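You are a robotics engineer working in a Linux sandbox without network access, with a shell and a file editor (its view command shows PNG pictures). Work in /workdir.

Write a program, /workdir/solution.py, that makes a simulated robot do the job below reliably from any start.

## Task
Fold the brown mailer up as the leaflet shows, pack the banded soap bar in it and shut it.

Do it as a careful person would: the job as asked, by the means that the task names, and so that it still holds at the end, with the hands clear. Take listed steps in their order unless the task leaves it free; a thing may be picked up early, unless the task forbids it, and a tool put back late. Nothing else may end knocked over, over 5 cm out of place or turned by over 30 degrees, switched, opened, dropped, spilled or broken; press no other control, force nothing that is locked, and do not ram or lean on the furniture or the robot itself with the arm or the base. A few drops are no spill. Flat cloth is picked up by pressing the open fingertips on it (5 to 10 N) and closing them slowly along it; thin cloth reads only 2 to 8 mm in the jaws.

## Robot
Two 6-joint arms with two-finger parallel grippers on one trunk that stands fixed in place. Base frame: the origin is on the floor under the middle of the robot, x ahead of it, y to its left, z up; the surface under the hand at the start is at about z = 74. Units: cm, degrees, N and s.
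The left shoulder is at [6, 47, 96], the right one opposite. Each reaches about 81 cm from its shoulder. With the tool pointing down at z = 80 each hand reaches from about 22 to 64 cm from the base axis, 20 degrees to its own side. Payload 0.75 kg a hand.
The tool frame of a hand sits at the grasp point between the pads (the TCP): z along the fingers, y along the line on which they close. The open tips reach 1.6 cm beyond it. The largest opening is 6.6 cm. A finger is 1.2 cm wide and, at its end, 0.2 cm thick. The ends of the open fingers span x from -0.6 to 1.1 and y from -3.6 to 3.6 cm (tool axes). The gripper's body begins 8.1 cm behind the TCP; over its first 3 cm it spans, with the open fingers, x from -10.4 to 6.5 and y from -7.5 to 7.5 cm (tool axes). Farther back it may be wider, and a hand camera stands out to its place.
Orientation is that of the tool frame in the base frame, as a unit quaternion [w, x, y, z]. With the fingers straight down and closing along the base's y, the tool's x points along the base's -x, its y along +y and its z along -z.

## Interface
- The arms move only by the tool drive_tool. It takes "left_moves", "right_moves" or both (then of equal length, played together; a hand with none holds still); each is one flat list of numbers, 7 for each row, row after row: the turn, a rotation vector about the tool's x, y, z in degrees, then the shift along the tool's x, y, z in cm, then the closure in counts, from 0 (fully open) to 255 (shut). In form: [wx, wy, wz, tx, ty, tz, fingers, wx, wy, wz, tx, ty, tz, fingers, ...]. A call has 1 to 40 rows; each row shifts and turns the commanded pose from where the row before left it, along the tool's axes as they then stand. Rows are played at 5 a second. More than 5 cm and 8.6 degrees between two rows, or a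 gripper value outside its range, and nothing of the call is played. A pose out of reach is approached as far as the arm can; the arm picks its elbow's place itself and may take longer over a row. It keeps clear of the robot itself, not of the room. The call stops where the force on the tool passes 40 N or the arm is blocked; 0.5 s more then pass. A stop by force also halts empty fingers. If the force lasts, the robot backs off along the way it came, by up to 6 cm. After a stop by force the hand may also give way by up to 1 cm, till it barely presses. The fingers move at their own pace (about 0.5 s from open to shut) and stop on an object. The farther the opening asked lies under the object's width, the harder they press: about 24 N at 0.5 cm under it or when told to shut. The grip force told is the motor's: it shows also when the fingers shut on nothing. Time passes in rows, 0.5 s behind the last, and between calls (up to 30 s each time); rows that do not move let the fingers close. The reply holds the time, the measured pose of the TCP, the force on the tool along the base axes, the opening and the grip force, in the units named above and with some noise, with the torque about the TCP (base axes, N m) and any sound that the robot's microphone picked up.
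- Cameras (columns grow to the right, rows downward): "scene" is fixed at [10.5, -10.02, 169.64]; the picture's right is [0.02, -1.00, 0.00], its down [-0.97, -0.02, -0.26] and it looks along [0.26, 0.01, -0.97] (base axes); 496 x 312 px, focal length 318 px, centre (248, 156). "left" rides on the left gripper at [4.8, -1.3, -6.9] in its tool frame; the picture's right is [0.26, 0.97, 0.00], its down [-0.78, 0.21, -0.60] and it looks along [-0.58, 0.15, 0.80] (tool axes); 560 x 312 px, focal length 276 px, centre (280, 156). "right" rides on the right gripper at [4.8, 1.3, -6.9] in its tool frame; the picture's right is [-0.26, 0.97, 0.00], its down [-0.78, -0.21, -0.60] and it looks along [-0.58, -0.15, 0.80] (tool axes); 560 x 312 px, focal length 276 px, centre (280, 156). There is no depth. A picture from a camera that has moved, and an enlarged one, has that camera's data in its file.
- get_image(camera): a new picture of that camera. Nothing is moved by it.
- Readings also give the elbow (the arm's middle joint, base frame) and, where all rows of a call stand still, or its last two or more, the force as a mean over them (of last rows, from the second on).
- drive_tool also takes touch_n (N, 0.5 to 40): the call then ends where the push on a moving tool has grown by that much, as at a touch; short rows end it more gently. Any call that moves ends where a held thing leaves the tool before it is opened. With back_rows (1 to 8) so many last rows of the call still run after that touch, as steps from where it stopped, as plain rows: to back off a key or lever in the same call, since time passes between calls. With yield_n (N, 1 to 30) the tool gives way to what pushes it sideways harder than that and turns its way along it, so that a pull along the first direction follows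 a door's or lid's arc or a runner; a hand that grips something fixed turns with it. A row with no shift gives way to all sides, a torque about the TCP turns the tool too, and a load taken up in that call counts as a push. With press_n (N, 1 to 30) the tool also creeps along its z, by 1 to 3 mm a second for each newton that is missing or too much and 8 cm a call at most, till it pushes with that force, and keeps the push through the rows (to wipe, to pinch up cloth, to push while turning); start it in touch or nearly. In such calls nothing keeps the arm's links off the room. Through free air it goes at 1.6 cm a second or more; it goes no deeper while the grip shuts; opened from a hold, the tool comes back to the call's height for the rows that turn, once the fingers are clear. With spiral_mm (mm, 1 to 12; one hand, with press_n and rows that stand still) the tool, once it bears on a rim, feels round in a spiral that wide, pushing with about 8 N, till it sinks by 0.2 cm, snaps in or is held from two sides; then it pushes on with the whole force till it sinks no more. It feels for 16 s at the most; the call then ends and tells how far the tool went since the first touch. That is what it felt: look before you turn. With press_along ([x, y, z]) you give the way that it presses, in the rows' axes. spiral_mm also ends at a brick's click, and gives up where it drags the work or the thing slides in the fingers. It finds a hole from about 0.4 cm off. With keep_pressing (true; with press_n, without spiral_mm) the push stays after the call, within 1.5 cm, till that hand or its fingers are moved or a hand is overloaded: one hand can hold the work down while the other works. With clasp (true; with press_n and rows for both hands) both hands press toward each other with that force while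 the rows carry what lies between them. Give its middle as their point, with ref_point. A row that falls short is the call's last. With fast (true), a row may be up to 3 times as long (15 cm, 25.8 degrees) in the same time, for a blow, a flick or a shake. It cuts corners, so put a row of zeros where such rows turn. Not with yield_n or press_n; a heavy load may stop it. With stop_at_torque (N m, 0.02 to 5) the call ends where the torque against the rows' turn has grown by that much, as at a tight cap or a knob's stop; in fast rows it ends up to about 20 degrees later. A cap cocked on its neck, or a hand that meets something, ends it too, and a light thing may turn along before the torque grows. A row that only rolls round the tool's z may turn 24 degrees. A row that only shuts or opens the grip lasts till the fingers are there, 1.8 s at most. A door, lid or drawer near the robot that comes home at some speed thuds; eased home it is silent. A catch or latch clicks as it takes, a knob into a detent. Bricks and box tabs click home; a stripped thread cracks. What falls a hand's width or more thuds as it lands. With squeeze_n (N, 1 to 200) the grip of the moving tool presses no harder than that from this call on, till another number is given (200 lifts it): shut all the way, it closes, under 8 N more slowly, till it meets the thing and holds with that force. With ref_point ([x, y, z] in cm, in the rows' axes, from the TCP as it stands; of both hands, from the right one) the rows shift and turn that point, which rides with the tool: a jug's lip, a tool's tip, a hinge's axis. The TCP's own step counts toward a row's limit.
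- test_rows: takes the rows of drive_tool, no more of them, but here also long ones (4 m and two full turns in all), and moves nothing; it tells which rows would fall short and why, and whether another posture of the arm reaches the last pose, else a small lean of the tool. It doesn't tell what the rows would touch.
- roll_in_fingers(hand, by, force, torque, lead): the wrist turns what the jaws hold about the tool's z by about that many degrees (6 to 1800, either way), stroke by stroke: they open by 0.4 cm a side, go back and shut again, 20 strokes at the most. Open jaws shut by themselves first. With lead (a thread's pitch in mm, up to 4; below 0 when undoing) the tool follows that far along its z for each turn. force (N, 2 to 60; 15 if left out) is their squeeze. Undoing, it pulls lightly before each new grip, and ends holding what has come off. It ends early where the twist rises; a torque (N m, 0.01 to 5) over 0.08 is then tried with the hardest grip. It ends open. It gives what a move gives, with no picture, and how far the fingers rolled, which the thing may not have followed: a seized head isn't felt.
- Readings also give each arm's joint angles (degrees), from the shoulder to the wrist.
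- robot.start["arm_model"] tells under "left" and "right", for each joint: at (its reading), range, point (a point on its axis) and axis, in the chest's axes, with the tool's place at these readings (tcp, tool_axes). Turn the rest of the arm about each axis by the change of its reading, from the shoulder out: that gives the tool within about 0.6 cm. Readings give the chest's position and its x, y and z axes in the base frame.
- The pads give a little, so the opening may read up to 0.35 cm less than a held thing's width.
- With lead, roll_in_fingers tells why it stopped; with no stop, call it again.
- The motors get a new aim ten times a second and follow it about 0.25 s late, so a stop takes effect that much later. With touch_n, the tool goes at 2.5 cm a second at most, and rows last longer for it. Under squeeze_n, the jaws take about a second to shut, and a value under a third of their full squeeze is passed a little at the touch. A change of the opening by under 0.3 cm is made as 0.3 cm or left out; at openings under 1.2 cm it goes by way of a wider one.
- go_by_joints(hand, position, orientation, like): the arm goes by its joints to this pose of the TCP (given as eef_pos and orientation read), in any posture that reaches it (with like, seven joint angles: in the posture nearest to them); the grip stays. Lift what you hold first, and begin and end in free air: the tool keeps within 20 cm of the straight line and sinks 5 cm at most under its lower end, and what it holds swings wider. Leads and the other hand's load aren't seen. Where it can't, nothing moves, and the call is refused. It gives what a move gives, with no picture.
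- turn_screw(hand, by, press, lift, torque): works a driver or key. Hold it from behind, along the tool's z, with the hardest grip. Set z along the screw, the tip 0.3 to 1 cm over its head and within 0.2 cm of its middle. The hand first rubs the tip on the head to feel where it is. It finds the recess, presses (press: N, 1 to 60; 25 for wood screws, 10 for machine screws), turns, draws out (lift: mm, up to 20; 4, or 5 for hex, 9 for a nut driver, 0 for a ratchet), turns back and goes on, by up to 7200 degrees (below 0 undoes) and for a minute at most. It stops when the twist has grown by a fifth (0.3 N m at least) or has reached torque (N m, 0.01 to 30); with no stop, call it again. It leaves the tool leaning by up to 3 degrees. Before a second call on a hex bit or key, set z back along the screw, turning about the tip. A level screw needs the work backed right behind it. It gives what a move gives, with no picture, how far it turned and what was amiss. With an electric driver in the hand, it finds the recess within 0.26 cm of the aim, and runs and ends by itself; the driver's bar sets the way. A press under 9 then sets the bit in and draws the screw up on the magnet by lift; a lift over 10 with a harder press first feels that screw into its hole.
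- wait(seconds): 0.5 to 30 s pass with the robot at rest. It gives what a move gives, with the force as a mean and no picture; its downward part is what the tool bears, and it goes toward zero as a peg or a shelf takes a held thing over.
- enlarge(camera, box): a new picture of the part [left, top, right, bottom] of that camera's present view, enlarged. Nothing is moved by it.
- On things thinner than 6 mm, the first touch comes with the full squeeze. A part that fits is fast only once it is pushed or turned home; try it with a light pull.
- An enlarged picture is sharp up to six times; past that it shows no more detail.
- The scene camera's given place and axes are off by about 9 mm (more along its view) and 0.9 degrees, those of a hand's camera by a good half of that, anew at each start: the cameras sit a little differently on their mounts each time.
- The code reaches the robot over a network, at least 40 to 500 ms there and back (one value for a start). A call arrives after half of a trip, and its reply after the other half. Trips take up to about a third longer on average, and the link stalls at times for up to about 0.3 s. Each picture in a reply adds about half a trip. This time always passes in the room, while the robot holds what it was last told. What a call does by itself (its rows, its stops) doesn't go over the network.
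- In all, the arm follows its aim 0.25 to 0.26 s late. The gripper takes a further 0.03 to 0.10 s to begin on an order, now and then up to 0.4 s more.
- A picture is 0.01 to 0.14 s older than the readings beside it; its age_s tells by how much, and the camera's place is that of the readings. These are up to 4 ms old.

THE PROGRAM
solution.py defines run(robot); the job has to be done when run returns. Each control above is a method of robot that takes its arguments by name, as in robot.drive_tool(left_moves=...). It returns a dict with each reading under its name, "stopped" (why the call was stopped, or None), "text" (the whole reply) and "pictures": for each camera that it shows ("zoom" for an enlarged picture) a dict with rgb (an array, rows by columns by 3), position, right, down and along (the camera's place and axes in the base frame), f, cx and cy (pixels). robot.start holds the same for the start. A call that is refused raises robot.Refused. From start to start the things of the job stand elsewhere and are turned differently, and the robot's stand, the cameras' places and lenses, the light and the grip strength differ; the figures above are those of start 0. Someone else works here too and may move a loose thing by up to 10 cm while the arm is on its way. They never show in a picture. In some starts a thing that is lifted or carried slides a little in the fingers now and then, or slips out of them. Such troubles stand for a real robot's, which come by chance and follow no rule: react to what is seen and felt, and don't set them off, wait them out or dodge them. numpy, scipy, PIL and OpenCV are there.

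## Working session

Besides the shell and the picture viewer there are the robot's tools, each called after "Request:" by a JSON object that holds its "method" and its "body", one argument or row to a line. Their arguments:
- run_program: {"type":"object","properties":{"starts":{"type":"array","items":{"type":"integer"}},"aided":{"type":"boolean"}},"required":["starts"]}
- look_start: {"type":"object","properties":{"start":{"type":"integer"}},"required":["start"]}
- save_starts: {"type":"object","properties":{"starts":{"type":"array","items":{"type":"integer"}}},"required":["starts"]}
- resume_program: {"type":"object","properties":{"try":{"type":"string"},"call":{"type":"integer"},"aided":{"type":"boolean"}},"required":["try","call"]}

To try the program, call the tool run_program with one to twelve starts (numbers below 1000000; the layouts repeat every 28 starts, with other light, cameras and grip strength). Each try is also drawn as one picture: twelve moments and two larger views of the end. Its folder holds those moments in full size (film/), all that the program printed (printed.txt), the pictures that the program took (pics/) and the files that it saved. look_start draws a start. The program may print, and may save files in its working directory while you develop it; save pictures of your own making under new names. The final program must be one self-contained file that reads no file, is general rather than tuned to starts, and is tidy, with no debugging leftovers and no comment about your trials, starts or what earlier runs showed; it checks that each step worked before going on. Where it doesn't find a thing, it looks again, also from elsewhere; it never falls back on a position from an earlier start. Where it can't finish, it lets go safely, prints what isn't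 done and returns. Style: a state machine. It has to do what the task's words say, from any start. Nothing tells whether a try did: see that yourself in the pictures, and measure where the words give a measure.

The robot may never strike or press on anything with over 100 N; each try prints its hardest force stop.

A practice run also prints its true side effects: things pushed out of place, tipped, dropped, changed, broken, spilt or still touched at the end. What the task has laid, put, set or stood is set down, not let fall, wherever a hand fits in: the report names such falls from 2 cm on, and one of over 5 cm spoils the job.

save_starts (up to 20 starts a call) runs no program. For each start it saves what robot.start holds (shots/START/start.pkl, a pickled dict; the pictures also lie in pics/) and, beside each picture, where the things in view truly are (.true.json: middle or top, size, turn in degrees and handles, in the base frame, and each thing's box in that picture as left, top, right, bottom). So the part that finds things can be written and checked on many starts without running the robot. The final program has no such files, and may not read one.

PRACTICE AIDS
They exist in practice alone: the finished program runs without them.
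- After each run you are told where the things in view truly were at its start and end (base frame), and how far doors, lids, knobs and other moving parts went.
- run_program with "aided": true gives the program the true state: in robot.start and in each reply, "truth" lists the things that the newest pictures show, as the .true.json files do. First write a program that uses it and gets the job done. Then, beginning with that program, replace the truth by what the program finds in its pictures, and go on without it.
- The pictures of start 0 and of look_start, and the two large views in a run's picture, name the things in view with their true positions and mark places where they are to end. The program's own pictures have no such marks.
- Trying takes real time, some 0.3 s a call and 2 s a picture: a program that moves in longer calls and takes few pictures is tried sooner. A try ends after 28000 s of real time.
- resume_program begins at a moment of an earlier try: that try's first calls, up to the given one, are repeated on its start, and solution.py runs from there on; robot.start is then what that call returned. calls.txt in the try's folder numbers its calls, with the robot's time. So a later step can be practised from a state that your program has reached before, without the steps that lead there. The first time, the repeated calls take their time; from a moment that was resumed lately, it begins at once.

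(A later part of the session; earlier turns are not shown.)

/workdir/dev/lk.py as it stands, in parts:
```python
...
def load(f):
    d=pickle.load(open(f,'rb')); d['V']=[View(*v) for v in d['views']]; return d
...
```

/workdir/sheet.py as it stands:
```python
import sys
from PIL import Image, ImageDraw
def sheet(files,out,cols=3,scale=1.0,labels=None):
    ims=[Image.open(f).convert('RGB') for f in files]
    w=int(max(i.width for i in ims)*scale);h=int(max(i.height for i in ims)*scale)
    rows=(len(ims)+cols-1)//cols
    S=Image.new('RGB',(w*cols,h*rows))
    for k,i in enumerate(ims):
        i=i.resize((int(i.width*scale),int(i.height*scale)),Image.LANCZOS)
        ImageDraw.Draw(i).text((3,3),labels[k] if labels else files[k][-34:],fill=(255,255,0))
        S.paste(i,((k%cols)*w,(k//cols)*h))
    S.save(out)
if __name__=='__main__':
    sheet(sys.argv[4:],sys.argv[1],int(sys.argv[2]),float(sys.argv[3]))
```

```bash
cd /workdir; for s in 0 2 9 10 13 14 16 17 15 7 11 12; do echo "--- 102 $s"; sed -n '/== 1 lift/,/== 3 raise/p' runs/102_start$s/out.txt | grep -v "confirm\|!!" | cut -c1-200 | head -12; done
```

```text
--- 102 0
== 1 lift the front wall 
[2] look 120s [35.2  1.  10. ] fit 0.99  | off [0.1 0.1 0.7]  
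  .3 pried r miss [ 3.8 -1.4 -0.1] F [ 6 10 -2] gap 4.97 l miss [-1.1  0.2  0.3] F [ 4  7 25] gap 0.0 | [ 0.5 -0.2  2.3]  front=12
[4] look 158s [36.3  0.7 12.8] fit 0.98 front=12 | off [0.2 0.1 0.5]  
== 1 lift the front wall (try 1)
  .5 pried r miss [ 3.  -1.4 -0.4] F [-5 -7 -4] gap 5.08 l miss [-1.7 -0.2  0.4] F [ 0  8 24] gap 0.0 | [-0.6 -0.7  4.5]  front=76
[6] look 194s [36.7  0.  17.8] fit 0.96 front=39 | off [0.1 0.1 0.5]  
== 2 fold the front wall up 
[7] look 223s [35.5  0.8 10.5] fit 0.99 front=40 | off [0.1 0.1 0.2]  
  .8 swept r miss [-0.5 -0.4 -0.1] F [-12 -12   5] gap 2.62 | [-0.1 -0.2 -0.2]  front=139 Lfe=-8 Rfe=-8
[9] look 257s [35.6  0.9 11.1] fit 0.99 front=79 | off [0.1 0.  0.7]  
== 3 raise the back wall 
--- 102 2
== 1 lift the front wall 
[2] look 130s [35.5  0.1 11.2] fit 0.99  | off [ 0.1 -0.  -0.9]  
  .3 pried r miss [ 0.3 -0.4 -0.4] F [-14  -9   1] gap 5.22 l miss [-1.2 -0.1  0.4] F [ 5  5 21] gap 0.0 | [ 0.3 -0.2  1.9]  front=37
[4] look 170s [36.4 -0.1 13.3] fit 0.99 front=13 | off [ 0.2 -0.  -0.8]  
== 1 lift the front wall (try 1)
[5] look 201s [35.6  0.5 11.5] fit 0.99 front=13 | off [ 0.2  0.1 -0.6]  
  .6 pried r miss [ 2.7 -1.4 -0.6] F [-1  0 -5] gap 5.11 l miss [-1.3 -0.2  0.4] F [ 6  3 21] gap 0.0 | [-0.7 -0.7  3.6]  front=76
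[7] look 242s [35.4 -0.1 14.7] fit 0.99 front=39 | off [ 0.2  0.1 -0.3]  
== 2 fold the front wall up 
[8] look 265s [35.4  0.4  9.9] fit 0.99 front=39 | off [ 0.2  0.  -0.2]  
  .9 swept r miss [-0.6 -0.2 -0.2] F [-12 -11   7] gap 2.66 | [ 0.  -0.2  1.2]  front=139 Lfe=-9 Rfe=-9
[10] look 302s [35.4  0.4 10.2] fit 0.98 front=81 | off [ 0.1  0.  -0.9]  
--- 102 9
== 1 lift the front wall 
[2] look 135s [35.7  1.  12. ] fit 0.98  | off [0.1 0.1 0.2]  
  .3 pried r miss [ 0.5 -0.1  0.2] F [-12  -4   7] gap 5.12 l miss [-0.9  0.2  0.3] F [ 2  7 21] gap 0.0 | [-0.  -0.2 -0.2]  front=48
[4] look 179s [36.2  0.9 12.8] fit 0.99 front=21 | off [ 0.2  0.  -0.1]  
== 2 fold the front wall up 
  .5 swept r miss [-0.   0.   0.3] F [-2 -1  3] gap 2.55 | [ 0.2 -0.   1.1]  front=135
[6] look 222s [36.6  1.  14.4] fit 0.99 front=78 | off [0.1 0.  0.6]  
== 3 raise the back wall 
--- 102 10
== 1 lift the front wall 
[2] look 122s [35.5  2.9 10.9] fit 0.97  | off [ 0.1  0.1 -0.7]  
  .3 pried r miss [ 4.  -1.7 -0.1] F [ 1  2 -2] gap 5.0 l miss [-1.1 -0.1  0.4] F [ 7  3 22] gap 0.0 | [ 0.9 -0.2  2.7]  front=12
[4] look 168s [36.7  2.8 13.8] fit 0.99 front=11 | off [ 0.1  0.1 -0.7]  
== 1 lift the front wall (try 1)
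[5] look 194s [35.7  2.7 11.6] fit 0.97 front=11 | off [0.1 0.2 0. ]  
  .6 pried r miss [ 3.  -1.7 -0.8] F [-2 -1 -6] gap 5.0 l miss [-1.9 -0.4  0.3] F [10 -1 22] gap 0.0 | [-0.5 -1.   5. ]  front=77
[7] look 240s [35.9  1.8 16.6] fit 0.99 front=40 | off [0.1 0.  0.1]  
== 2 fold the front wall up 
[8] look 271s [35.7  2.4 11.3] fit 0.98 front=40 | off [ 0.1  0.1 -0.2]  
  .9 swept r miss [-0.5 -0.4 -0.1] F [-6 -5  7] gap 2.59 | [ 0.  -0.2  1.2]  front=140 Lfe=-11 Rfe=-11
[10] look 309s [35.8  2.4 11.8] fit 0.98 front=81 | off [ 0.   0.1 -0.7]  
--- 102 13
== 1 lift the front wall 
[2] look 134s [35.9  1.6 11.6] fit 0.97  | off [0.  0.1 0. ]  
  .3 pried r miss [ 0.5 -0.4 -0.4] F [-14 -10   1] gap 5.18 l miss [-1.3  0.   0.4] F [ 6  4 24] gap 0.0 | [ 0.6 -0.1  2. ]  front=36
[4] look 174s [37.   1.5 13.9] fit 0.98 front=13 | off [-0.   0.1 -0.6]  
== 1 lift the front wall (try 1)
[5] look 204s [35.6  1.2 10.8] fit 0.95 front=13 | off [ 0.   0.1 -0.7]  
  .6 pried r miss [ 2.8 -1.6 -0.5] F [ 0  4 -5] gap 5.0 l miss [-1.6 -0.2  0.4] F [ 2  5 23] gap 0.0 | [-0.6 -0.6  3.7]  front=76
[7] look 248s [35.7  0.6 14.1] fit 0.98 front=39 | off [-0.   0.1 -0.4]  
== 2 fold the front wall up 
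[8] look 274s [35.4  1.1  9.6] fit 0.98 front=39 | off [-0.   0.1  0.1]  
  .9 swept r miss [-0.4 -0.3 -0.1] F [-6 -5  8] gap 2.56 | [ 0.1 -0.1  0.9]  front=140 Lfe=-10 Rfe=-10
[10] look 314s [35.4  1.2 10.4] fit 0.98 front=81 | off [-0.1  0.1 -0.1]  
--- 102 14
== 1 lift the front wall 
[2] look 159s [35.7  1.4  7. ] fit 1.00  | off [ 0.1 -0.  -0.5]  
  .3 pried r miss [ 4.2 -1.6  0.3] F [-2 -3 -3] gap 5.02 l miss [-1.6  0.1  0.4] F [-4 12 26] gap 0.0 | [ 0.4 -0.1  1.5]  
[4] look 210s [37.   1.   8.6] fit 0.99  | off [ 0.1 -0.1 -0.9]  
== 1 lift the front wall (try 1)
[5] look 244s [35.9  1.1  9.1] fit 0.99  | off [ 0.1 -0.1 -0.4]  
  .6 pried r miss [ 3.9 -1.6 -0.1] F [ 1  1 -1] gap 4.99 l miss [-1.5 -0.2  0.4] F [ 9 -1 23] gap 0.0 | [ 0.1 -0.2  1.4]  
[7] look 297s [36.7  0.8 10.3] fit 0.99  | off [ 0.1 -0.1 -0.2]  
== 1 lift the front wall (try 2)
[8] look 333s [35.8  1.  10. ] fit 0.99  | off [ 0.1 -0.1 -0.5]  
  .9 pried r miss [ 1.  -0.5 -0.2] F [-4  8  0] gap 5.15 l miss [-1.6 -0.   0.4] F [ 5  5 23] gap 0.0 | [0.9 0.3 3.5]  front=41
[10] look 394s [37.6  1.2 13. ] fit 0.99 front=17 | off [ 0.1 -0.1 -0.5]  
--- 102 16
== 1 lift the front wall 
[2] look 122s [35.5  1.2 11.1] fit 0.99  | off [-0.   0.1  0.1]  
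  .3 pried r miss [-0.2 -0.1 -0.2] F [-16 -12   4] gap 5.22 l miss [-0.6  0.3  0.4] F [10  0 23] gap 0.0 | [ 0.  -0.1 -0.1]  front=40
[4] look 164s [35.5  1.2 11.6] fit 0.99 front=14 | off [-0.   0.1  0.6]  
== 1 lift the front wall (try 1)
  .5 pried r miss [ 3.  -1.5 -0.7] F [-2 -1 -4] gap 5.05 l miss [-1.5 -0.1  0.4] F [ 6  5 24] gap 0.0 | [-0.5 -0.6  3.4]  front=76
[6] look 204s [35.5  0.6 14.9] fit 0.99 front=40 | off [-0.   0.1 -0.1]  
== 2 fold the front wall up 
[7] look 230s [35.4  1.1  8.8] fit 0.99 front=40 | off [-0.   0.   0.8]  
  .8 swept r miss [-0.6 -0.4 -0.1] F [-12 -13   7] gap 2.62 | [ 0.1 -0.3  0.2]  front=139 Lfe=-9 Rfe=-9
[9] look 265s [35.5  1.1  9.3] fit 0.99 front=80 | off [0.  0.1 0.4]  
== 3 raise the back wall 
--- 102 17
== 1 lift the front wall 
[2] look 143s [35.4  1.  11.2] fit 0.96  | off [0.1 0.1 0.2]  
  .3 pried r miss [0.4 0.1 0.3] F [-13  -6   4] gap 5.18 l miss [-0.6  0.1  0.4] F [12  0 23] gap 0.0 | [-0.1 -0.3  0.8]  front=49
[4] look 184s [35.6  0.8 12. ] fit 0.97 front=22 | off [ 0.2  0.1 -0. ]  
== 2 fold the front wall up 
  .5 swept r miss [0.2 0.1 0.3] F [-4 -4  4] gap 2.51 | [ 0.3 -0.2  2. ]  front=137 Lfe=-5 Rfe=-5
[6] look 225s [36.   0.8 13.7] fit 0.98 front=80 | off [ 0.1  0.1 -0.4]  
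== 3 raise the back wall 
--- 102 15
== 1 lift the front wall 
[2] look 149s [35.8  2.3 12.1] fit 0.90  | off [ 0.1 -0.1  0. ]  
  .3 pried r miss [ 0.5 -0.4 -0.5] F [-8  4  0] gap 5.18 l miss [-0.8 -0.1  0.4] F [ 9  0 21] gap 0.0 | [ 0.6 -0.1  2. ]  front=38
[4] look 189s [36.7  2.3 14.2] fit 0.93 front=15 | off [ 0.1 -0.1  0.1]  
== 1 lift the front wall (try 1)
[5] look 222s [35.4  2.5 10.4] fit 0.93 front=15 | off [ 0.  -0.2  0.3]  
  .6 pried r miss [ 3.3 -1.6 -0.8] F [-1  1 -8] gap 5.09 l miss [-1.5 -0.3  0.4] F [ 6  1 23] gap 0.0 | [-0.5 -0.6  5.7]  front=78
[7] look 269s [35.6  2.  16.9] fit 0.94 front=41 | off [ 0.2 -0.1 -0.1]  
== 2 fold the front wall up 
[8] look 300s [35.4  2.5 10.7] fit 0.92 front=41 | off [ 0.1 -0.1 -0.3]  
  .9 swept r miss [-0.3 -0.3 -0. ] F [-7 -6  6] gap 2.59 | [ 0.1 -0.1  0.3]  front=140 Lfe=-11 Rfe=-11
[10] look 347s [35.5  2.5 11.1] fit 0.90 front=80 | off [ 0.1 -0.1  0. ]  
--- 102 7
== 1 lift the front wall 
[2] look 143s [35.  -3.3  8.8] fit 0.97  | off [-0.  -0.1 -0.4]  
TROUBLE lift the front wall a pose was out of reach
  .3 trouble  | [-0.2 -0.1  0.4]  
[4] look 189s [36.5 -4.9  7.7] fit 0.98  | off [-0.  -0.1 -0.5]  
== 1 lift the front wall (try 1)
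[5] look 224s [35.7 -3.4 10.1] fit 0.98  | off [ 0.  -0.1 -0.2]  
TROUBLE lift the front wall a pose was out of reach
  .6 trouble  | [-0.4  0.1  0.2]  
[7] look 276s [38.1 -4.7  6.4] fit 0.97  | off [-0.  -0.1 -0.8]  
== 1 lift the front wall (try 2)
[8] look 310s [35.7 -3.2  9.2] fit 0.97  | off [ 0.  -0.2 -0.1]  
--- 102 11
== 1 lift the front wall 
[2] look 137s [35.6 -2.6  6.1] fit 0.97  | off [ 0.  -0.   0.3]  
TROUBLE lift the front wall a pose was out of reach
  .3 trouble  | [-0.4  0.1 -0.3]  
END Trouble('a pose was out of reach') hands.travel({name: self.eyes.stance(name, stance, vec(35, 7 * s, TABLE), 35.5) for name, s in SIDE.items()})
    ~~~~~~~~~~~~~~~~~^^^^^^^^^^^^^^^^^^^^^^^^^^^^^^^^^^^^^^^^^^^^^^^^^^^^^^^^^^^^^^^^^^^^^^^^^^^^^^^^^^^^^^^^^^^^^^^^^
  File "solution.py", line 379, in travel
    self._follow(rows, last, True, 1)
    ~~~~~~~~~~~~^^^^^^^^^^^^^^^^^^^^^
  File "solution.py", line 346, in _follow
    self._play(commands, **options)
    ~~~~~~~~~~^^^^^^^^^^^^^^^^^^^^^
--- 102 12
== 1 lift the front wall 
[2] look 126s [35.6  1.3  7. ] fit 0.97  | off [ 0.1  0.  -0.3]  
TROUBLE lift the front wall a pose was out of reach
  .3 trouble  | [-0.2 -0.1  0.3]  
END Trouble('a pose was out of reach') hands.travel({name: self.eyes.stance(name, stance, vec(35, 7 * s, TABLE), 35.5) for name, s in SIDE.items()})
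    ~~~~~~~~~~~~~~~~~^^^^^^^^^^^^^^^^^^^^^^^^^^^^^^^^^^^^^^^^^^^^^^^^^^^^^^^^^^^^^^^^^^^^^^^^^^^^^^^^^^^^^^^^^^^^^^^^^
  File "solution.py", line 379, in travel
    self._follow(rows, last, True, 1)
    ~~~~~~~~~~~~^^^^^^^^^^^^^^^^^^^^^
  File "solution.py", line 346, in _follow
    self._play(commands, **options)
    ~~~~~~~~~~^^^^^^^^^^^^^^^^^^^^^
```

```bash
cd /workdir; for s in 1 2 3 4 5 6 7 8; do echo "--- 097 $s"; sed -n '/== 1 lift/,/== 2 fold/p' runs/097_start$s/out.txt | grep -v "confirm\|!!" | cut -c1-200 | head -12; done; ls runs/097_start1 | head -30; ls runs/097_start1/*.py; echo; sed -n '/== 2 fold/,$p' runs/102_start15/out.txt | cut -c1-250
```

```text
--- 097 1
== 1 lift the front wall 
[2] look 134s [35.9  1.4  5.2] fit 0.99  | off [ 0.1 -0.  -0.9]  
[3] look 159s [35.5  1.1  9.9] fit 0.98  | off [ 0.1 -0.  -0.2]  
  .4 pried r miss [ 1.3 -0.3 -0.6] F [-8 13 -4] gap 5.3 | [1.  0.1 4.2]  front=12
  .5 pried r miss [ 4.  -1.5 -0.2] F [ 1  1 -4] gap 5.05 | [0.7 0.  4.2]  
  .6 pried r miss [ 0.8 -0.1 -0.3] F [-6  5 -4] gap 5.18 | [ 0.7 -0.1  5.2]  front=42
[7] look 234s [36.5  1.  14.2] fit 0.99 front=16 | off [ 0.2 -0.1 -0.9]  
== 1 lift the front wall (try 1)
[8] look 270s [35.5  1.1 11. ] fit 0.99 front=17 | off [ 0.1 -0.1 -0.1]  
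  .9 pried r miss [ 2.9 -1.4 -0.4] F [ 0  4 -2] gap 5.12 | [-0.4 -0.2  4.1]  front=75
[10] look 321s [35.5  0.8 14.5] fit 0.99 front=38 | off [ 0.1 -0.  -0.6]  
== 2 fold the front wall up 
--- 097 2
== 1 lift the front wall 
[2] look 138s [35.3  0.4 10.6] fit 0.99  | off [ 0.1  0.1 -0.5]  
  .3 pried r miss [ 0.1 -0.2 -0.7] F [-13  10  -5] gap 5.36 | [-0.  -0.3  1.5]  front=12
  .4 pried r miss [ 0.2 -0.1 -0.3] F [-10   4   1] gap 5.22 | [ 0.3 -0.3  2.5]  front=36
  .5 pried r miss [ 2.6 -1.4 -0.6] F [-6 -8 -5] gap 5.08 | [-0.  -0.3  2.5]  front=69
[6] look 200s [35.5  0.2 12.9] fit 0.99 front=34 | off [ 0.2  0.  -0.2]  
== 2 fold the front wall up 
--- 097 3
== 1 lift the front wall 
[2] look 136s [35.5  1.4  6.8] fit 0.99  | off [0.  0.  0.2]  
  .3 pried r miss [ 1.1 -0.5 -0.6] F [-16  -1  -4] gap 5.19 | [ 0.9 -0.   3.8]  front=14
  .4 pried r miss [ 4.3 -1.7 -0.2] F [-1 -1 -2] gap 4.99 | [ 0.7 -0.1  3.8]  
  .5 pried r miss [ 0.7 -0.2 -0.3] F [-12  -6  -2] gap 5.15 | [ 0.7 -0.2  3.8]  front=42
[6] look 200s [36.5  1.2 11.2] fit 0.98 front=16 | off [ 0.2  0.  -0.4]  
== 1 lift the front wall (try 1)
[7] look 224s [35.7  1.2 10.5] fit 0.97 front=15 | off [ 0.1  0.  -0.1]  
  .8 pried r miss [ 2.9 -1.5 -0.8] F [-2  0 -5] gap 5.11 | [-0.4 -0.2  2.1]  front=74
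[9] look 264s [35.8  0.9 12.4] fit 0.98 front=38 | off [ 0.1 -0.  -0.1]  
== 2 fold the front wall up 
--- 097 4
== 1 lift the front wall 
[2] look 220s [35.8  0.7 11.8] fit 1.00  | off [ 0.1 -0.1 -0.4]  
  .3 pried r miss [ 1.4 -0.7 -0.8] F [-10  13  -6] gap 5.25 | [ 1.2 -0.1  4.4]  front=11
  .4 pried r miss [ 4.  -1.7 -0.3] F [ 0 -2 -2] gap 5.04 | [ 1.1 -0.2  5.4]  
  .5 pried r miss [ 3.7 -1.5 -0.3] F [ 2  1 -3] gap 5.04 | [ 1.  -0.2  5.4]  
[6] look 278s [37.1  0.4 17. ] fit 0.98  | off [ 0.1 -0.  -0.2]  
== 1 lift the front wall (try 1)
[7] look 306s [36.2  1.1 13.3] fit 0.99  | off [ 0.1 -0.1 -1. ]  
  .8 pried r miss [ 1.2 -0.6 -0.7] F [-10   5  -5] gap 5.29 | [ 1.1 -0.2  4. ]  front=13
  .9 pried r miss [ 4.  -1.4 -0. ] F [ 4  5 -3] gap 5.02 | [ 0.9 -0.2  5. ]  
  .10 pried r miss [ 3.6 -1.3 -0. ] F [ 1  2 -3] gap 5.02 | [ 0.8 -0.2  5. ]  
[11] look 361s [37.3  0.8 17.7] fit 0.99  | off [ 0.1 -0.1 -0.6]  
--- 097 5
== 1 lift the front wall 
[2] look 256s [35.5  0.7  9.9] fit 0.98  | off [ 0.1 -0.   0. ]  
  .3 pried r miss [ 1.4 -0.4 -0.5] F [-17  -4  -4] gap 5.21 | [ 1.2 -0.2  4. ]  front=14
  .4 pried r miss [ 4.4 -1.5 -0. ] F [ 3  4 -1] gap 4.98 | [ 1.2 -0.3  5. ]  
  .5 pried r miss [ 3.9 -1.4 -0.2] F [ 6 12 -4] gap 4.98 | [ 0.9 -0.4  5. ]  
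[6] look 317s [36.9  0.5 15. ] fit 0.99  | off [ 0.1 -0.   0.2]  
== 1 lift the front wall (try 1)
[7] look 351s [36.1  0.5 13. ] fit 0.99  | off [ 0.1 -0.   0.1]  
  .8 pried r miss [ 1.3 -0.3 -0.4] F [-14  -4  -5] gap 5.21 | [1.  0.  2.9]  front=15
  .9 pried r miss [ 3.9 -1.4  0.1] F [ 1  0 -2] gap 5.01 | [ 0.8 -0.1  3.9]  
  .10 pried r miss [ 3.6 -1.5  0.1] F [ 0 -1 -2] gap 5.01 | [ 1.2 -0.3  4.9]  
[11] look 428s [37.7  0.6 17.8] fit 0.99  | off [ 0.1 -0.1 -0.1]  
--- 097 6
== 1 lift the front wall 
[2] look 251s [36.3 -2.5  5.7] fit 0.98  | off [-0.  -0.1  0.1]  
[3] look 287s [35.7 -2.6  9.9] fit 0.97  | off [ 0.1 -0.2  0.3]  
  .4 pried r miss [ 0.9 -0.5 -0.7] F [-15   0  -6] gap 5.29 | [0.8 0.3 2.7]  front=12
  .5 pried r miss [ 3.6 -1.2 -0.2] F [ 3  4 -4] gap 5.04 | [0.9 0.2 3.7]  
  .6 pried r miss [ 0.5 -0.1 -0.4] F [-6  9 -2] gap 5.17 | [0.8 0.1 3.7]  front=40
[7] look 353s [36.7 -2.6 14.1] fit 0.98 front=15 | off [ 0.1 -0.   0.6]  
== 1 lift the front wall (try 1)
[8] look 378s [35.5 -2.6 11.1] fit 0.97 front=15 | off [ 0.  -0.1  0.6]  
  .9 pried r miss [ 2.4 -1.3 -0.5] F [-3 -2 -5] gap 4.97 | [-0.  -0.3  1.4]  front=71
[10] look 422s [35.6 -3.  13.2] fit 0.96 front=34 | off [ 0.1 -0.1  0.7]  
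== 2 fold the front wall up 
--- 097 7
== 1 lift the front wall 
[2] look 153s [35.  -3.3  9.3] fit 0.97  | off [-0.  -0.1 -0.9]  
  .3 pried r miss [ 1.2 -0.4 -0.3] F [-14  -1  -3] gap 5.26 | [0.8 0.1 3.9]  front=14
  .4 pried r miss [ 3.4 -1.3  0.2] F [ 0 -1 -2] gap 5.03 | [ 0.6 -0.1  4.9]  
  .5 pried r miss [ 3.2 -1.3  0.1] F [ 0  0 -2] gap 5.03 | [ 0.4 -0.3  4.9]  
[6] look 226s [35.6 -3.7 13.8] fit 0.97  | off [-0.1 -0.1 -0.4]  
== 1 lift the front wall (try 1)
  .7 pried r miss [ 1.1 -0.5 -0.6] F [-13  -3  -5] gap 5.21 | [0.8 0.  4.4]  front=11
  .8 pried r miss [ 3.2 -1.1  0. ] F [ 1 -2 -3] gap 5.0 | [ 0.4 -0.2  4.4]  front=4
  .9 pried r miss [ 0.7  0.1 -0.1] F [-7  1  0] gap 5.1 | [ 0.3 -0.2  4.4]  front=48
[10] look 300s [36.1 -4.  17.8] fit 0.98 front=21 | off [ 0.  -0.1 -0.4]  
== 2 fold the front wall up 
--- 097 8
== 1 lift the front wall 
[2] look 131s [35.6  1.3  7.6] fit 0.95  | off [0.  0.1 0.2]  
  .3 pried r miss [ 1.6 -0.8 -0.7] F [-12   1  -6] gap 5.22 | [ 1.5 -0.   4.8]  front=12
  .4 pried r miss [ 4.2 -1.7  0.1] F [ 1  0 -2] gap 5.06 | [ 1.4 -0.1  5.8]  
  .5 pried r miss [ 3.9 -1.5  0. ] F [-2 -2 -3] gap 5.06 | [ 1.3 -0.2  5.8]  
[6] look 197s [37.4  1.1 14.3] fit 0.96  | off [ 0.1  0.1 -0.1]  
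== 1 lift the front wall (try 1)
[7] look 226s [35.7  0.9 11.4] fit 0.96  | off [0.1 0.1 0.1]  
  .8 pried r miss [ 1.5 -0.6 -0.7] F [-11   4  -5] gap 5.22 | [1.3 0.1 3.9]  front=12
  .9 pried r miss [ 3.9 -1.5 -0. ] F [-1 -2 -3] gap 5.02 | [ 1.1 -0.1  4.9]  front=6
  .10 pried r miss [ 1.4 -0.4 -0.4] F [-3  7 -4] gap 5.09 | [ 1.1 -0.2  5.9]  front=46
[11] look 293s [37.5  1.  18.4] fit 0.98 front=19 | off [ 0.1  0.  -0. ]  
calls.txt
film
film.png
look_001.pkl
look_002.pkl
look_003.pkl
look_007.pkl
look_008.pkl
look_010.pkl
look_011.pkl
look_013.pkl
look_016.pkl
look_018.pkl
look_021.pkl
look_024.pkl
look_027.pkl
look_033.pkl
look_036.pkl
look_040.pkl
look_042.pkl
look_044.pkl
look_046.pkl
look_049.pkl
look_051.pkl
look_053.pkl
look_055.pkl
look_059.pkl
out.txt
pics
printed.txt
runs/097_start1/solution.py

== 2 fold the front wall up 
   confirm [-0.2   0.06  0.06] 0.78
[8] look 300s [35.4  2.5 10.7] fit 0.92 front=41 | off [ 0.1 -0.1 -0.3]  
   confirm [-0.02  0.05  0.02] 0.89
  .9 swept r miss [-0.3 -0.3 -0. ] F [-7 -6  6] gap 2.59 | [ 0.1 -0.1  0.3]  front=140 Lfe=-11 Rfe=-11
[10] look 347s [35.5  2.5 11.1] fit 0.90 front=80 | off [ 0.1 -0.1  0. ]  
== 3 raise the back wall 
   confirm [-0.06 -0.    0.05] 0.84
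  .11 half l miss [0.1 0.  0.1] F [-2  2 -2] gap 6.6 | [ 0.2 -0.4 -1. ]  back=23 front=81
  .12 143 l miss [ 0.1  0.  -0.2] F [ 2 -1  0] gap 6.6 | [-0.4 -1.3 -0. ] TILT 12 back=20 front=80
[13] look 435s [35.8  1.7  9.4] fit 0.51 front=96 | off [ 0.3  0.1 -0.6] TILT 20 front+16 back-20
[14] look 440s [38.   1.9 10.5] fit 0.29 front=61 lid=-6 | off [2.6 0.3 0.5] TILT 20 front-20 back-20
[15] look 446s [35.2  1.6  9.7] fit 0.65 front=109 | off [-0.2 -0.  -0.4] TILT 20 front+28 back-20
END Lost('the mailer is not seen standing on the table') Traceback (most recent call last):
  File "solution.py", line 1759, in run
    work_through(job,agenda)
    ~~~~~~~~~~~~^^^^^^^^^^^^
  File "solution.py", line 1663, in work_through
    if attempt(job, state):
       ~~~~~~~^^^^^^^^^^^^
  File "solution.py", line 1644, in attempt
    job.look(*state.parts)
    ~~~~~~~~^^^^^^^^^^^^^^
  File "solution.py", line 888, in look
    raise Lost("the mailer is not seen standing on the table")
<run_path>.Lost: the mailer is not seen standing on the table

RESULT 3 446s
```

```bash
cd /workdir; ls runs/102_start15 runs/102_start15/film | head -70; python3 sheet.py /tmp/s.png 3 1.0 runs/102_start15/v_009* runs/102_start15/v_011* runs/102_start15/v_012* runs/102_start0/v_010* runs/102_start0/v_011* runs/102_start0/v_003*
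```

```text
runs/102_start15:
calls.txt
film
film.png
look_001.pkl
look_002.pkl
look_004.pkl
look_005.pkl
look_007.pkl
look_008.pkl
look_010.pkl
look_013.pkl
look_014.pkl
look_015.pkl
out.txt
pics
printed.txt
solution.py
state_1.txt
state_1a.txt
state_2.txt
state_3.txt
v_003_pried.png
v_006_pried.png
v_009_swept.png
v_011_half.png
v_012_143.png

runs/102_start15/film:
00_0s.png
01_29s.png
02_54s.png
03_79s.png
04_110s.png
05_133s.png
06_169s.png
07_200s.png
08_249s.png
09_311s.png
10_368s.png
11_448s.png
```

View /tmp/s.png

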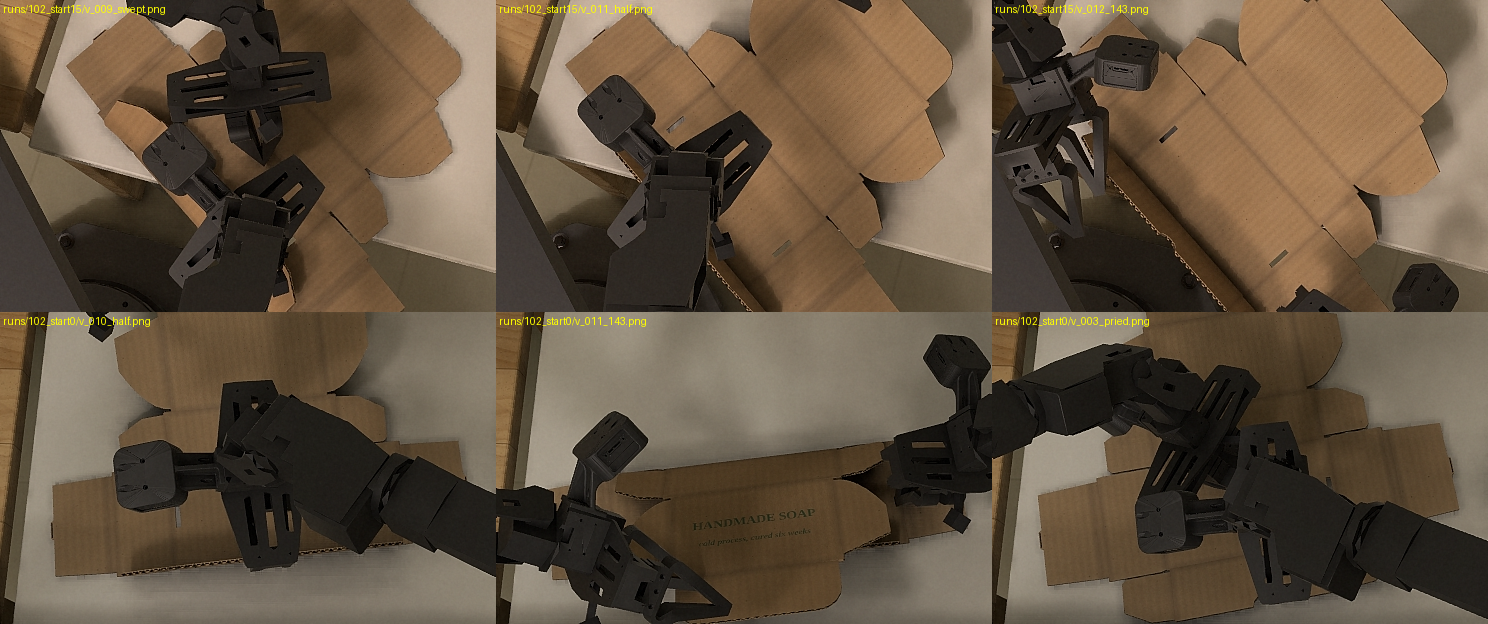

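View /workdir/runs/102_start15/film.png

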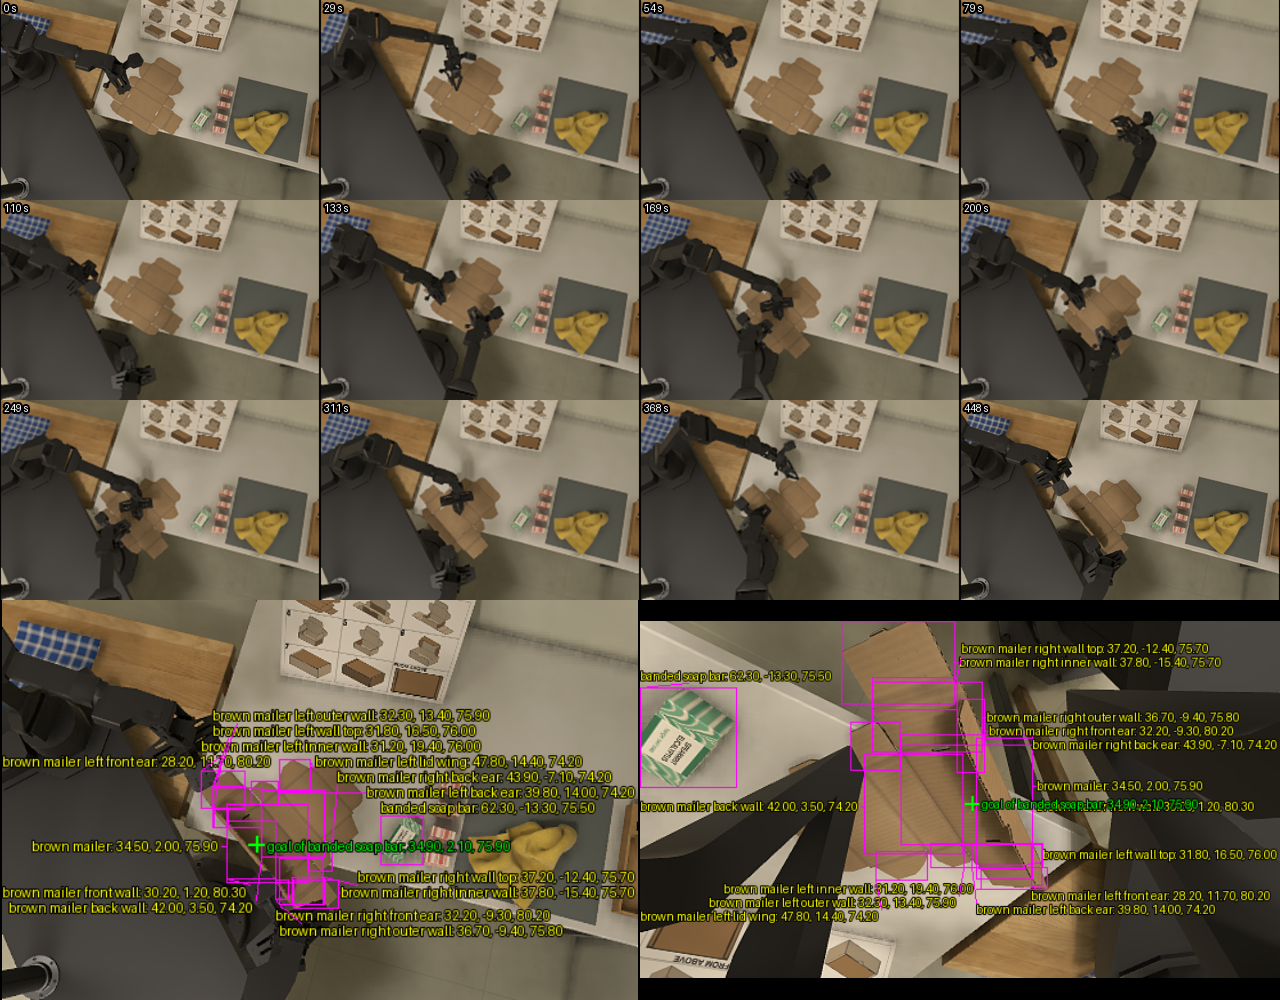

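Request:
{"method": "save_starts", "body": {
  "starts": [14,15,16,17,18,19,20,21,22,23,24,25,26,27,43,71,38,34]
}}

```text
shots/14: start.pkl, pics/000_scene.true.json, pics/000_right.true.json, pics/000_left.true.json
shots/15: start.pkl, pics/000_scene.true.json, pics/000_right.true.json, pics/000_left.true.json
shots/16: start.pkl, pics/000_scene.true.json, pics/000_right.true.json, pics/000_left.true.json
shots/17: start.pkl, pics/000_scene.true.json, pics/000_right.true.json, pics/000_left.true.json
shots/18: start.pkl, pics/000_scene.true.json, pics/000_right.true.json, pics/000_left.true.json
shots/19: start.pkl, pics/000_scene.true.json, pics/000_right.true.json, pics/000_left.true.json
shots/20: start.pkl, pics/000_scene.true.json, pics/000_right.true.json, pics/000_left.true.json
shots/21: start.pkl, pics/000_scene.true.json, pics/000_right.true.json, pics/000_left.true.json
shots/22: start.pkl, pics/000_scene.true.json, pics/000_right.true.json, pics/000_left.true.json
shots/23: start.pkl, pics/000_scene.true.json, pics/000_right.true.json, pics/000_left.true.json
shots/24: start.pkl, pics/000_scene.true.json, pics/000_right.true.json, pics/000_left.true.json
shots/25: start.pkl, pics/000_scene.true.json, pics/000_right.true.json, pics/000_left.true.json
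shots/26: start.pkl, pics/000_scene.true.json, pics/000_right.true.json, pics/000_left.true.json
shots/27: start.pkl, pics/000_scene.true.json, pics/000_right.true.json, pics/000_left.true.json
shots/43: start.pkl, pics/000_scene.true.json, pics/000_right.true.json, pics/000_left.true.json
shots/71: start.pkl, pics/000_scene.true.json, pics/000_right.true.json, pics/000_left.true.json
shots/38: start.pkl, pics/000_scene.true.json, pics/000_right.true.json, pics/000_left.true.json
shots/34: start.pkl, pics/000_scene.true.json, pics/000_right.true.json, pics/000_left.true.json
```

```bash
cd /workdir; ls shots; cat sheet.py; python3 - <<'EOF'
import json,glob,pickle,numpy as np
for s in sorted(int(d.split('/')[-1]) for d in glob.glob('shots/*')):
    T=json.load(open(f'shots/{s}/pics/000_scene.true.json'))
    T=T if isinstance(T,list) else T.get('things',T)
    st=pickle.load(open(f'shots/{s}/start.pkl','rb'))
    p=st['pictures']['scene']
    d={t['name']:t for t in T}
    m,so=d.get('brown mailer'),d.get('banded soap bar')
    g=[t['centre'][:2] for t in T if t['name']=='guest soap']
    print(s,'mailer',m and (m['centre'],m['yaw']+90),'soap',so and (so['centre'][:2],so['yaw']),'cam',np.round(p['position'],0),np.round(p['right'],2),round(p['f']),'L',np.round(st['left_eef_pos']),'R',np.round(st['right_eef_pos']))
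EOF
```

```text
0
1
10
11
12
13
14
15
16
17
18
19
2
20
21
22
23
24
25
26
27
3
34
38
4
43
5
6
7
71
8
9
import sys
from PIL import Image, ImageDraw
def sheet(files,out,cols=3,scale=1.0,labels=None):
    ims=[Image.open(f).convert('RGB') for f in files]
    w=int(max(i.width for i in ims)*scale);h=int(max(i.height for i in ims)*scale)
    rows=(len(ims)+cols-1)//cols
    S=Image.new('RGB',(w*cols,h*rows))
    for k,i in enumerate(ims):
        i=i.resize((int(i.width*scale),int(i.height*scale)),Image.LANCZOS)
        ImageDraw.Draw(i).text((3,3),labels[k] if labels else files[k][-34:],fill=(255,255,0))
        S.paste(i,((k%cols)*w,(k//cols)*h))
    S.save(out)
if __name__=='__main__':
    sheet(sys.argv[4:],sys.argv[1],int(sys.argv[2]),float(sys.argv[3]))
0 mailer ([27.5, -4.1, 74.1], 2.0) soap ([35.3, -28.0], 21.0) cam [ 10. -10. 170.] [ 0.02 -1.    0.  ] 318 L [35.  3. 98.] R [ 36. -29. 101.]
1 mailer ([34.5, -7.9, 74.1], -24.0) soap ([37.9, -27.6], -24.0) cam [ 20. -34. 169.] [ 0.84 -0.55  0.  ] 387 L [ 29.   0. 101.] R [ 41. -44. 102.]
2 mailer ([31.6, -8.0, 74.1], 23.0) soap ([47.4, -29.0], 5.0) cam [ 24. -37. 166.] [ 0.9  -0.43  0.  ] 429 L [ 29.  -1. 100.] R [ 34. -30.  97.]
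3 mailer ([32.3, 0.9, 74.1], -32.0) soap ([32.6, -26.7], -7.0) cam [ 13.  -4. 168.] [-0.25 -0.97  0.  ] 337 L [34. 11. 98.] R [ 31. -18. 106.]
4 mailer ([33.5, -5.4, 74.1], 15.0) soap ([48.6, -24.6], 178.0) cam [ 15. -29. 164.] [ 0.71 -0.7   0.  ] 392 L [ 29.   4. 106.] R [ 43. -30. 100.]
5 mailer ([32.4, -4.2, 74.1], 5.0) soap ([46.8, -27.5], 14.0) cam [ 20. -10. 170.] [-0.03 -1.    0.  ] 318 L [35.  7. 97.] R [ 44. -31. 102.]
6 mailer ([36.9, -3.6, 74.1], -11.0) soap ([39.4, -32.4], 11.0) cam [ 14. -25. 166.] [ 0.42 -0.91  0.  ] 331 L [ 35.   6. 101.] R [ 36. -32. 102.]
7 mailer ([26.8, -5.1, 74.1], -2.0) soap ([35.8, -32.7], 170.0) cam [ 14. -22. 170.] [ 0.2  -0.98  0.  ] 307 L [ 29.  -1. 100.] R [ 42. -39. 107.]
8 mailer ([34.1, -1.8, 74.1], -16.0) soap ([29.1, -28.4], 2.0) cam [ 16. -20. 169.] [ 0.48 -0.88  0.  ] 284 L [34.  8. 98.] R [ 41. -35.  98.]
9 mailer ([33.7, 0.8, 74.1], 35.0) soap ([41.2, -26.3], -168.0) cam [ 25. -11. 171.] [ 0.18 -0.98  0.  ] 318 L [ 35.   6. 104.] R [ 47. -30.  98.]
10 mailer ([32.0, 3.1, 74.1], 19.0) soap ([34.0, -23.9], 14.0) cam [ 17. -10. 167.] [ 0.35 -0.94  0.  ] 299 L [ 33.  13. 100.] R [ 32. -14. 105.]
11 mailer ([35.5, -3.7, 74.1], -30.0) soap ([39.2, -31.0], 34.0) cam [ 16. -70. 136.] [ 0.92 -0.39  0.  ] 393 L [ 35.   4. 101.] R [ 34. -24. 107.]
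12 mailer ([32.5, 1.7, 74.1], -20.0) soap ([37.0, -28.6], 2.0) cam [  6.  -8. 166.] [-0.01 -1.    0.  ] 351 L [ 35.   5. 103.] R [ 42. -29.  99.]
13 mailer ([38.1, 3.2, 74.1], 16.0) soap ([32.0, -28.3], -173.0) cam [ 17. -14. 170.] [ 0.41 -0.91  0.  ] 286 L [ 28.   7. 107.] R [ 44. -27.  99.]
14 mailer ([29.1, -5.3, 74.1], -15.0) soap ([37.7, -26.8], 29.0) cam [ 23. -31. 172.] [ 0.88 -0.48  0.  ] 386 L [ 29.   1. 107.] R [ 38. -41. 107.]
15 mailer ([42.1, 7.3, 74.1], 27.0) soap ([62.3, -13.3], 25.0) cam [ 39. -20. 196.] [ 0.87 -0.5   0.  ] 400 L [39. 16. 97.] R [ 34. -71. 106.]
16 mailer ([34.7, 1.7, 74.1], 29.0) soap ([49.6, -24.3], -3.0) cam [  7.  -9. 167.] [ 0.15 -0.99  0.  ] 382 L [ 34.   8. 101.] R [ 38. -23.  98.]
17 mailer ([35.0, -3.7, 74.1], 24.0) soap ([40.7, -26.8], 7.0) cam [  3.  -7. 202.] [-0.05 -1.    0.  ] 429 L [ 35.   6. 103.] R [ 34. -24. 100.]
18 mailer ([33.6, -6.5, 74.1], -7.0) soap ([28.1, -30.0], -179.0) cam [ 21. -29. 172.] [ 0.66 -0.75  0.  ] 287 L [29. -1. 94.] R [ 39. -34.  99.]
19 mailer ([31.2, -3.2, 74.1], -18.0) soap ([28.1, -33.4], -4.0) cam [  6. -28. 169.] [ 0.52 -0.86  0.  ] 293 L [35.  1. 99.] R [ 43. -38.  99.]
20 mailer ([34.3, 3.7, 74.1], 29.0) soap ([31.9, -23.7], -13.0) cam [ 21. -17. 172.] [ 0.56 -0.83  0.  ] 309 L [ 33.  13. 103.] R [ 39. -24.  97.]
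21 mailer ([37.4, -2.8, 74.1], -2.0) soap ([49.6, -25.0], 17.0) cam [ 21. -27. 164.] [ 0.72 -0.7   0.  ] 368 L [ 29.   3. 106.] R [ 44. -31.  99.]
22 mailer ([31.2, -4.3, 74.1], -1.0) soap ([44.9, -25.4], 36.0) cam [ 15.  58. 132.] [-0.9  -0.44  0.  ] 385 L [ 29.   3. 107.] R [ 37. -24. 101.]
23 mailer ([34.5, 1.4, 74.1], -10.0) soap ([38.8, -28.0], -21.0) cam [ 25. -23. 166.] [ 0.86 -0.51  0.  ] 327 L [ 28.   6. 105.] R [ 31. -18. 106.]
24 mailer ([36.9, -1.4, 74.1], -26.0) soap ([33.0, -32.5], 0.0) cam [  5. -96. 163.] [ 0.91 -0.41  0.  ] 429 L [35.  5. 97.] R [ 34. -30. 102.]
25 mailer ([35.0, 3.0, 74.1], 11.0) soap ([28.9, -26.1], -29.0) cam [ 25. -18. 171.] [ 0.69 -0.73  0.  ] 297 L [33. 12. 98.] R [ 32. -16. 107.]
26 mailer ([40.0, 1.1, 74.1], -32.0) soap ([35.3, -25.8], 11.0) cam [  8. -14. 201.] [ 0.19 -0.98  0.  ] 429 L [34.  8. 98.] R [ 31. -17. 105.]
27 mailer ([39.6, 7.7, 74.1], 35.0) soap ([64.4, -12.1], -128.0) cam [ 52. -33. 196.] [1.  0.1 0. ] 429 L [ 32.  15. 106.] R [ 42. -77.  97.]
34 mailer ([36.9, -3.6, 74.1], -11.0) soap ([39.4, -32.4], 11.0) cam [ 26. -18. 170.] [ 0.16 -0.99  0.  ] 334 L [ 28.   6. 106.] R [ 37. -27. 105.]
38 mailer ([32.0, 3.1, 74.1], 19.0) soap ([34.0, -23.9], 14.0) cam [ 23. -11. 169.] [ 0.54 -0.84  0.  ] 288 L [ 34.  11. 100.] R [ 31. -18. 107.]
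43 mailer ([42.1, 7.3, 74.1], 27.0) soap ([62.3, -13.3], 25.0) cam [ 47. -26. 195.] [ 0.98 -0.21  0.  ] 387 L [ 32.  16. 104.] R [ 34. -70. 103.]
71 mailer ([42.1, 7.3, 74.1], 27.0) soap ([62.3, -13.3], 25.0) cam [ 51. -43. 191.] [ 1.   -0.03  0.  ] 429 L [ 36.  22. 100.] R [ 34. -70. 104.]
```

```bash
cd /workdir; python3 sheet.py /tmp/s.png 4 0.95 $(for s in 14 15 16 17 18 19 20 21 22 23 24 25 26 27 43 71; do echo shots/$s/pics/000_scene.png; done)
```

```text
(no output)
```

View /tmp/s.png

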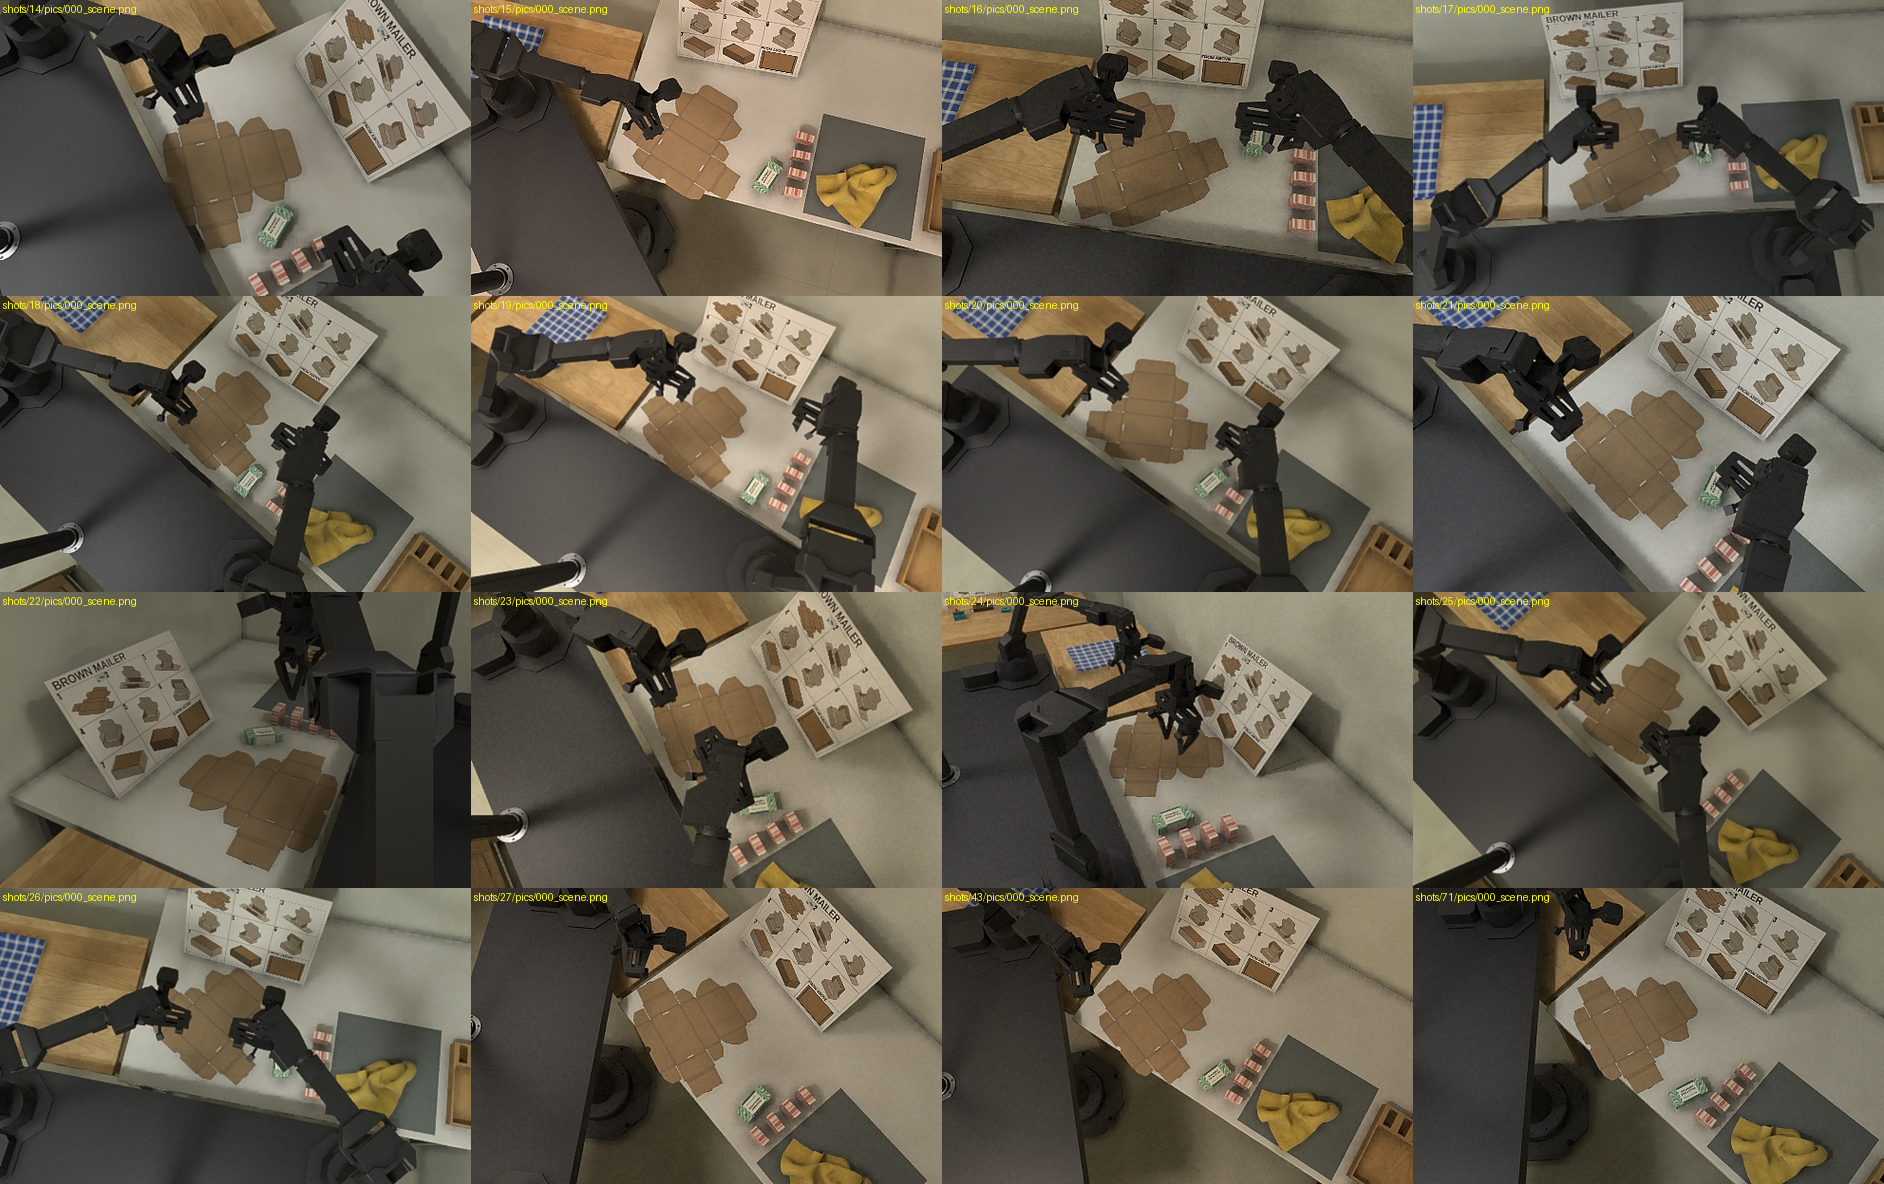

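```bash
cd /workdir; cat > /tmp/r.py <<'EOF'
import pickle,numpy as np,cv2,json,sys
out=[]
for s in sys.argv[1:]:
    st=pickle.load(open(f'shots/{s}/start.pkl','rb')); p=st['pictures']['scene']
    k=7; xs=np.arange(90,0,-1/k); ys=np.arange(50,-50,-1/k)
    X,Y=np.meshgrid(xs,ys,indexing='ij'); P=np.dstack([X,Y,0*X+74])-np.array(p['position'])
    u=P@np.array(p['right']);v=P@np.array(p['down']);w=P@np.array(p['along'])
    im=cv2.remap(p['rgb'],(p['cx']+p['f']*u/w-.5).astype('f4'),(p['cy']+p['f']*v/w-.5).astype('f4'),cv2.INTER_CUBIC)
    im=np.clip(im*1.25,0,255).astype('u1')
    for x in range(0,90,10):
        cv2.line(im,(0,(90-x)*k),(700,(90-x)*k),(0,255,255),1) if 0 else None
        for y in range(-50,50,10): cv2.circle(im,((50-y)*k,(90-x)*k),2,(0,255,255),-1)
        cv2.putText(im,str(x),(0,(90-x)*k-2),0,.4,(255,255,0))
    for y in range(-40,50,10): cv2.putText(im,str(y),((50-y)*k-8,10),0,.4,(255,255,0))
    out.append(im)
    T=json.load(open(f'shots/{s}/pics/000_scene.true.json')); T=T if isinstance(T,list) else T.get('things',T)
    print(s,[(t['name'],t.get('centre'),t.get('yaw')) for t in T if not t['name'].startswith('brown mailer ')])
cv2.imwrite('/tmp/s.png',np.hstack(out)[...,::-1])
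EOF
python3 /tmp/r.py 15 27
```

```text
15 [('brown mailer', [42.1, 7.3, 74.1], -63.0), ('banded soap bar', [62.3, -13.3, 75.5], 25.0)]
27 [('brown mailer', [39.6, 7.7, 74.1], -55.0), ('banded soap bar', [64.4, -12.1, 75.5], -128.0)]
```

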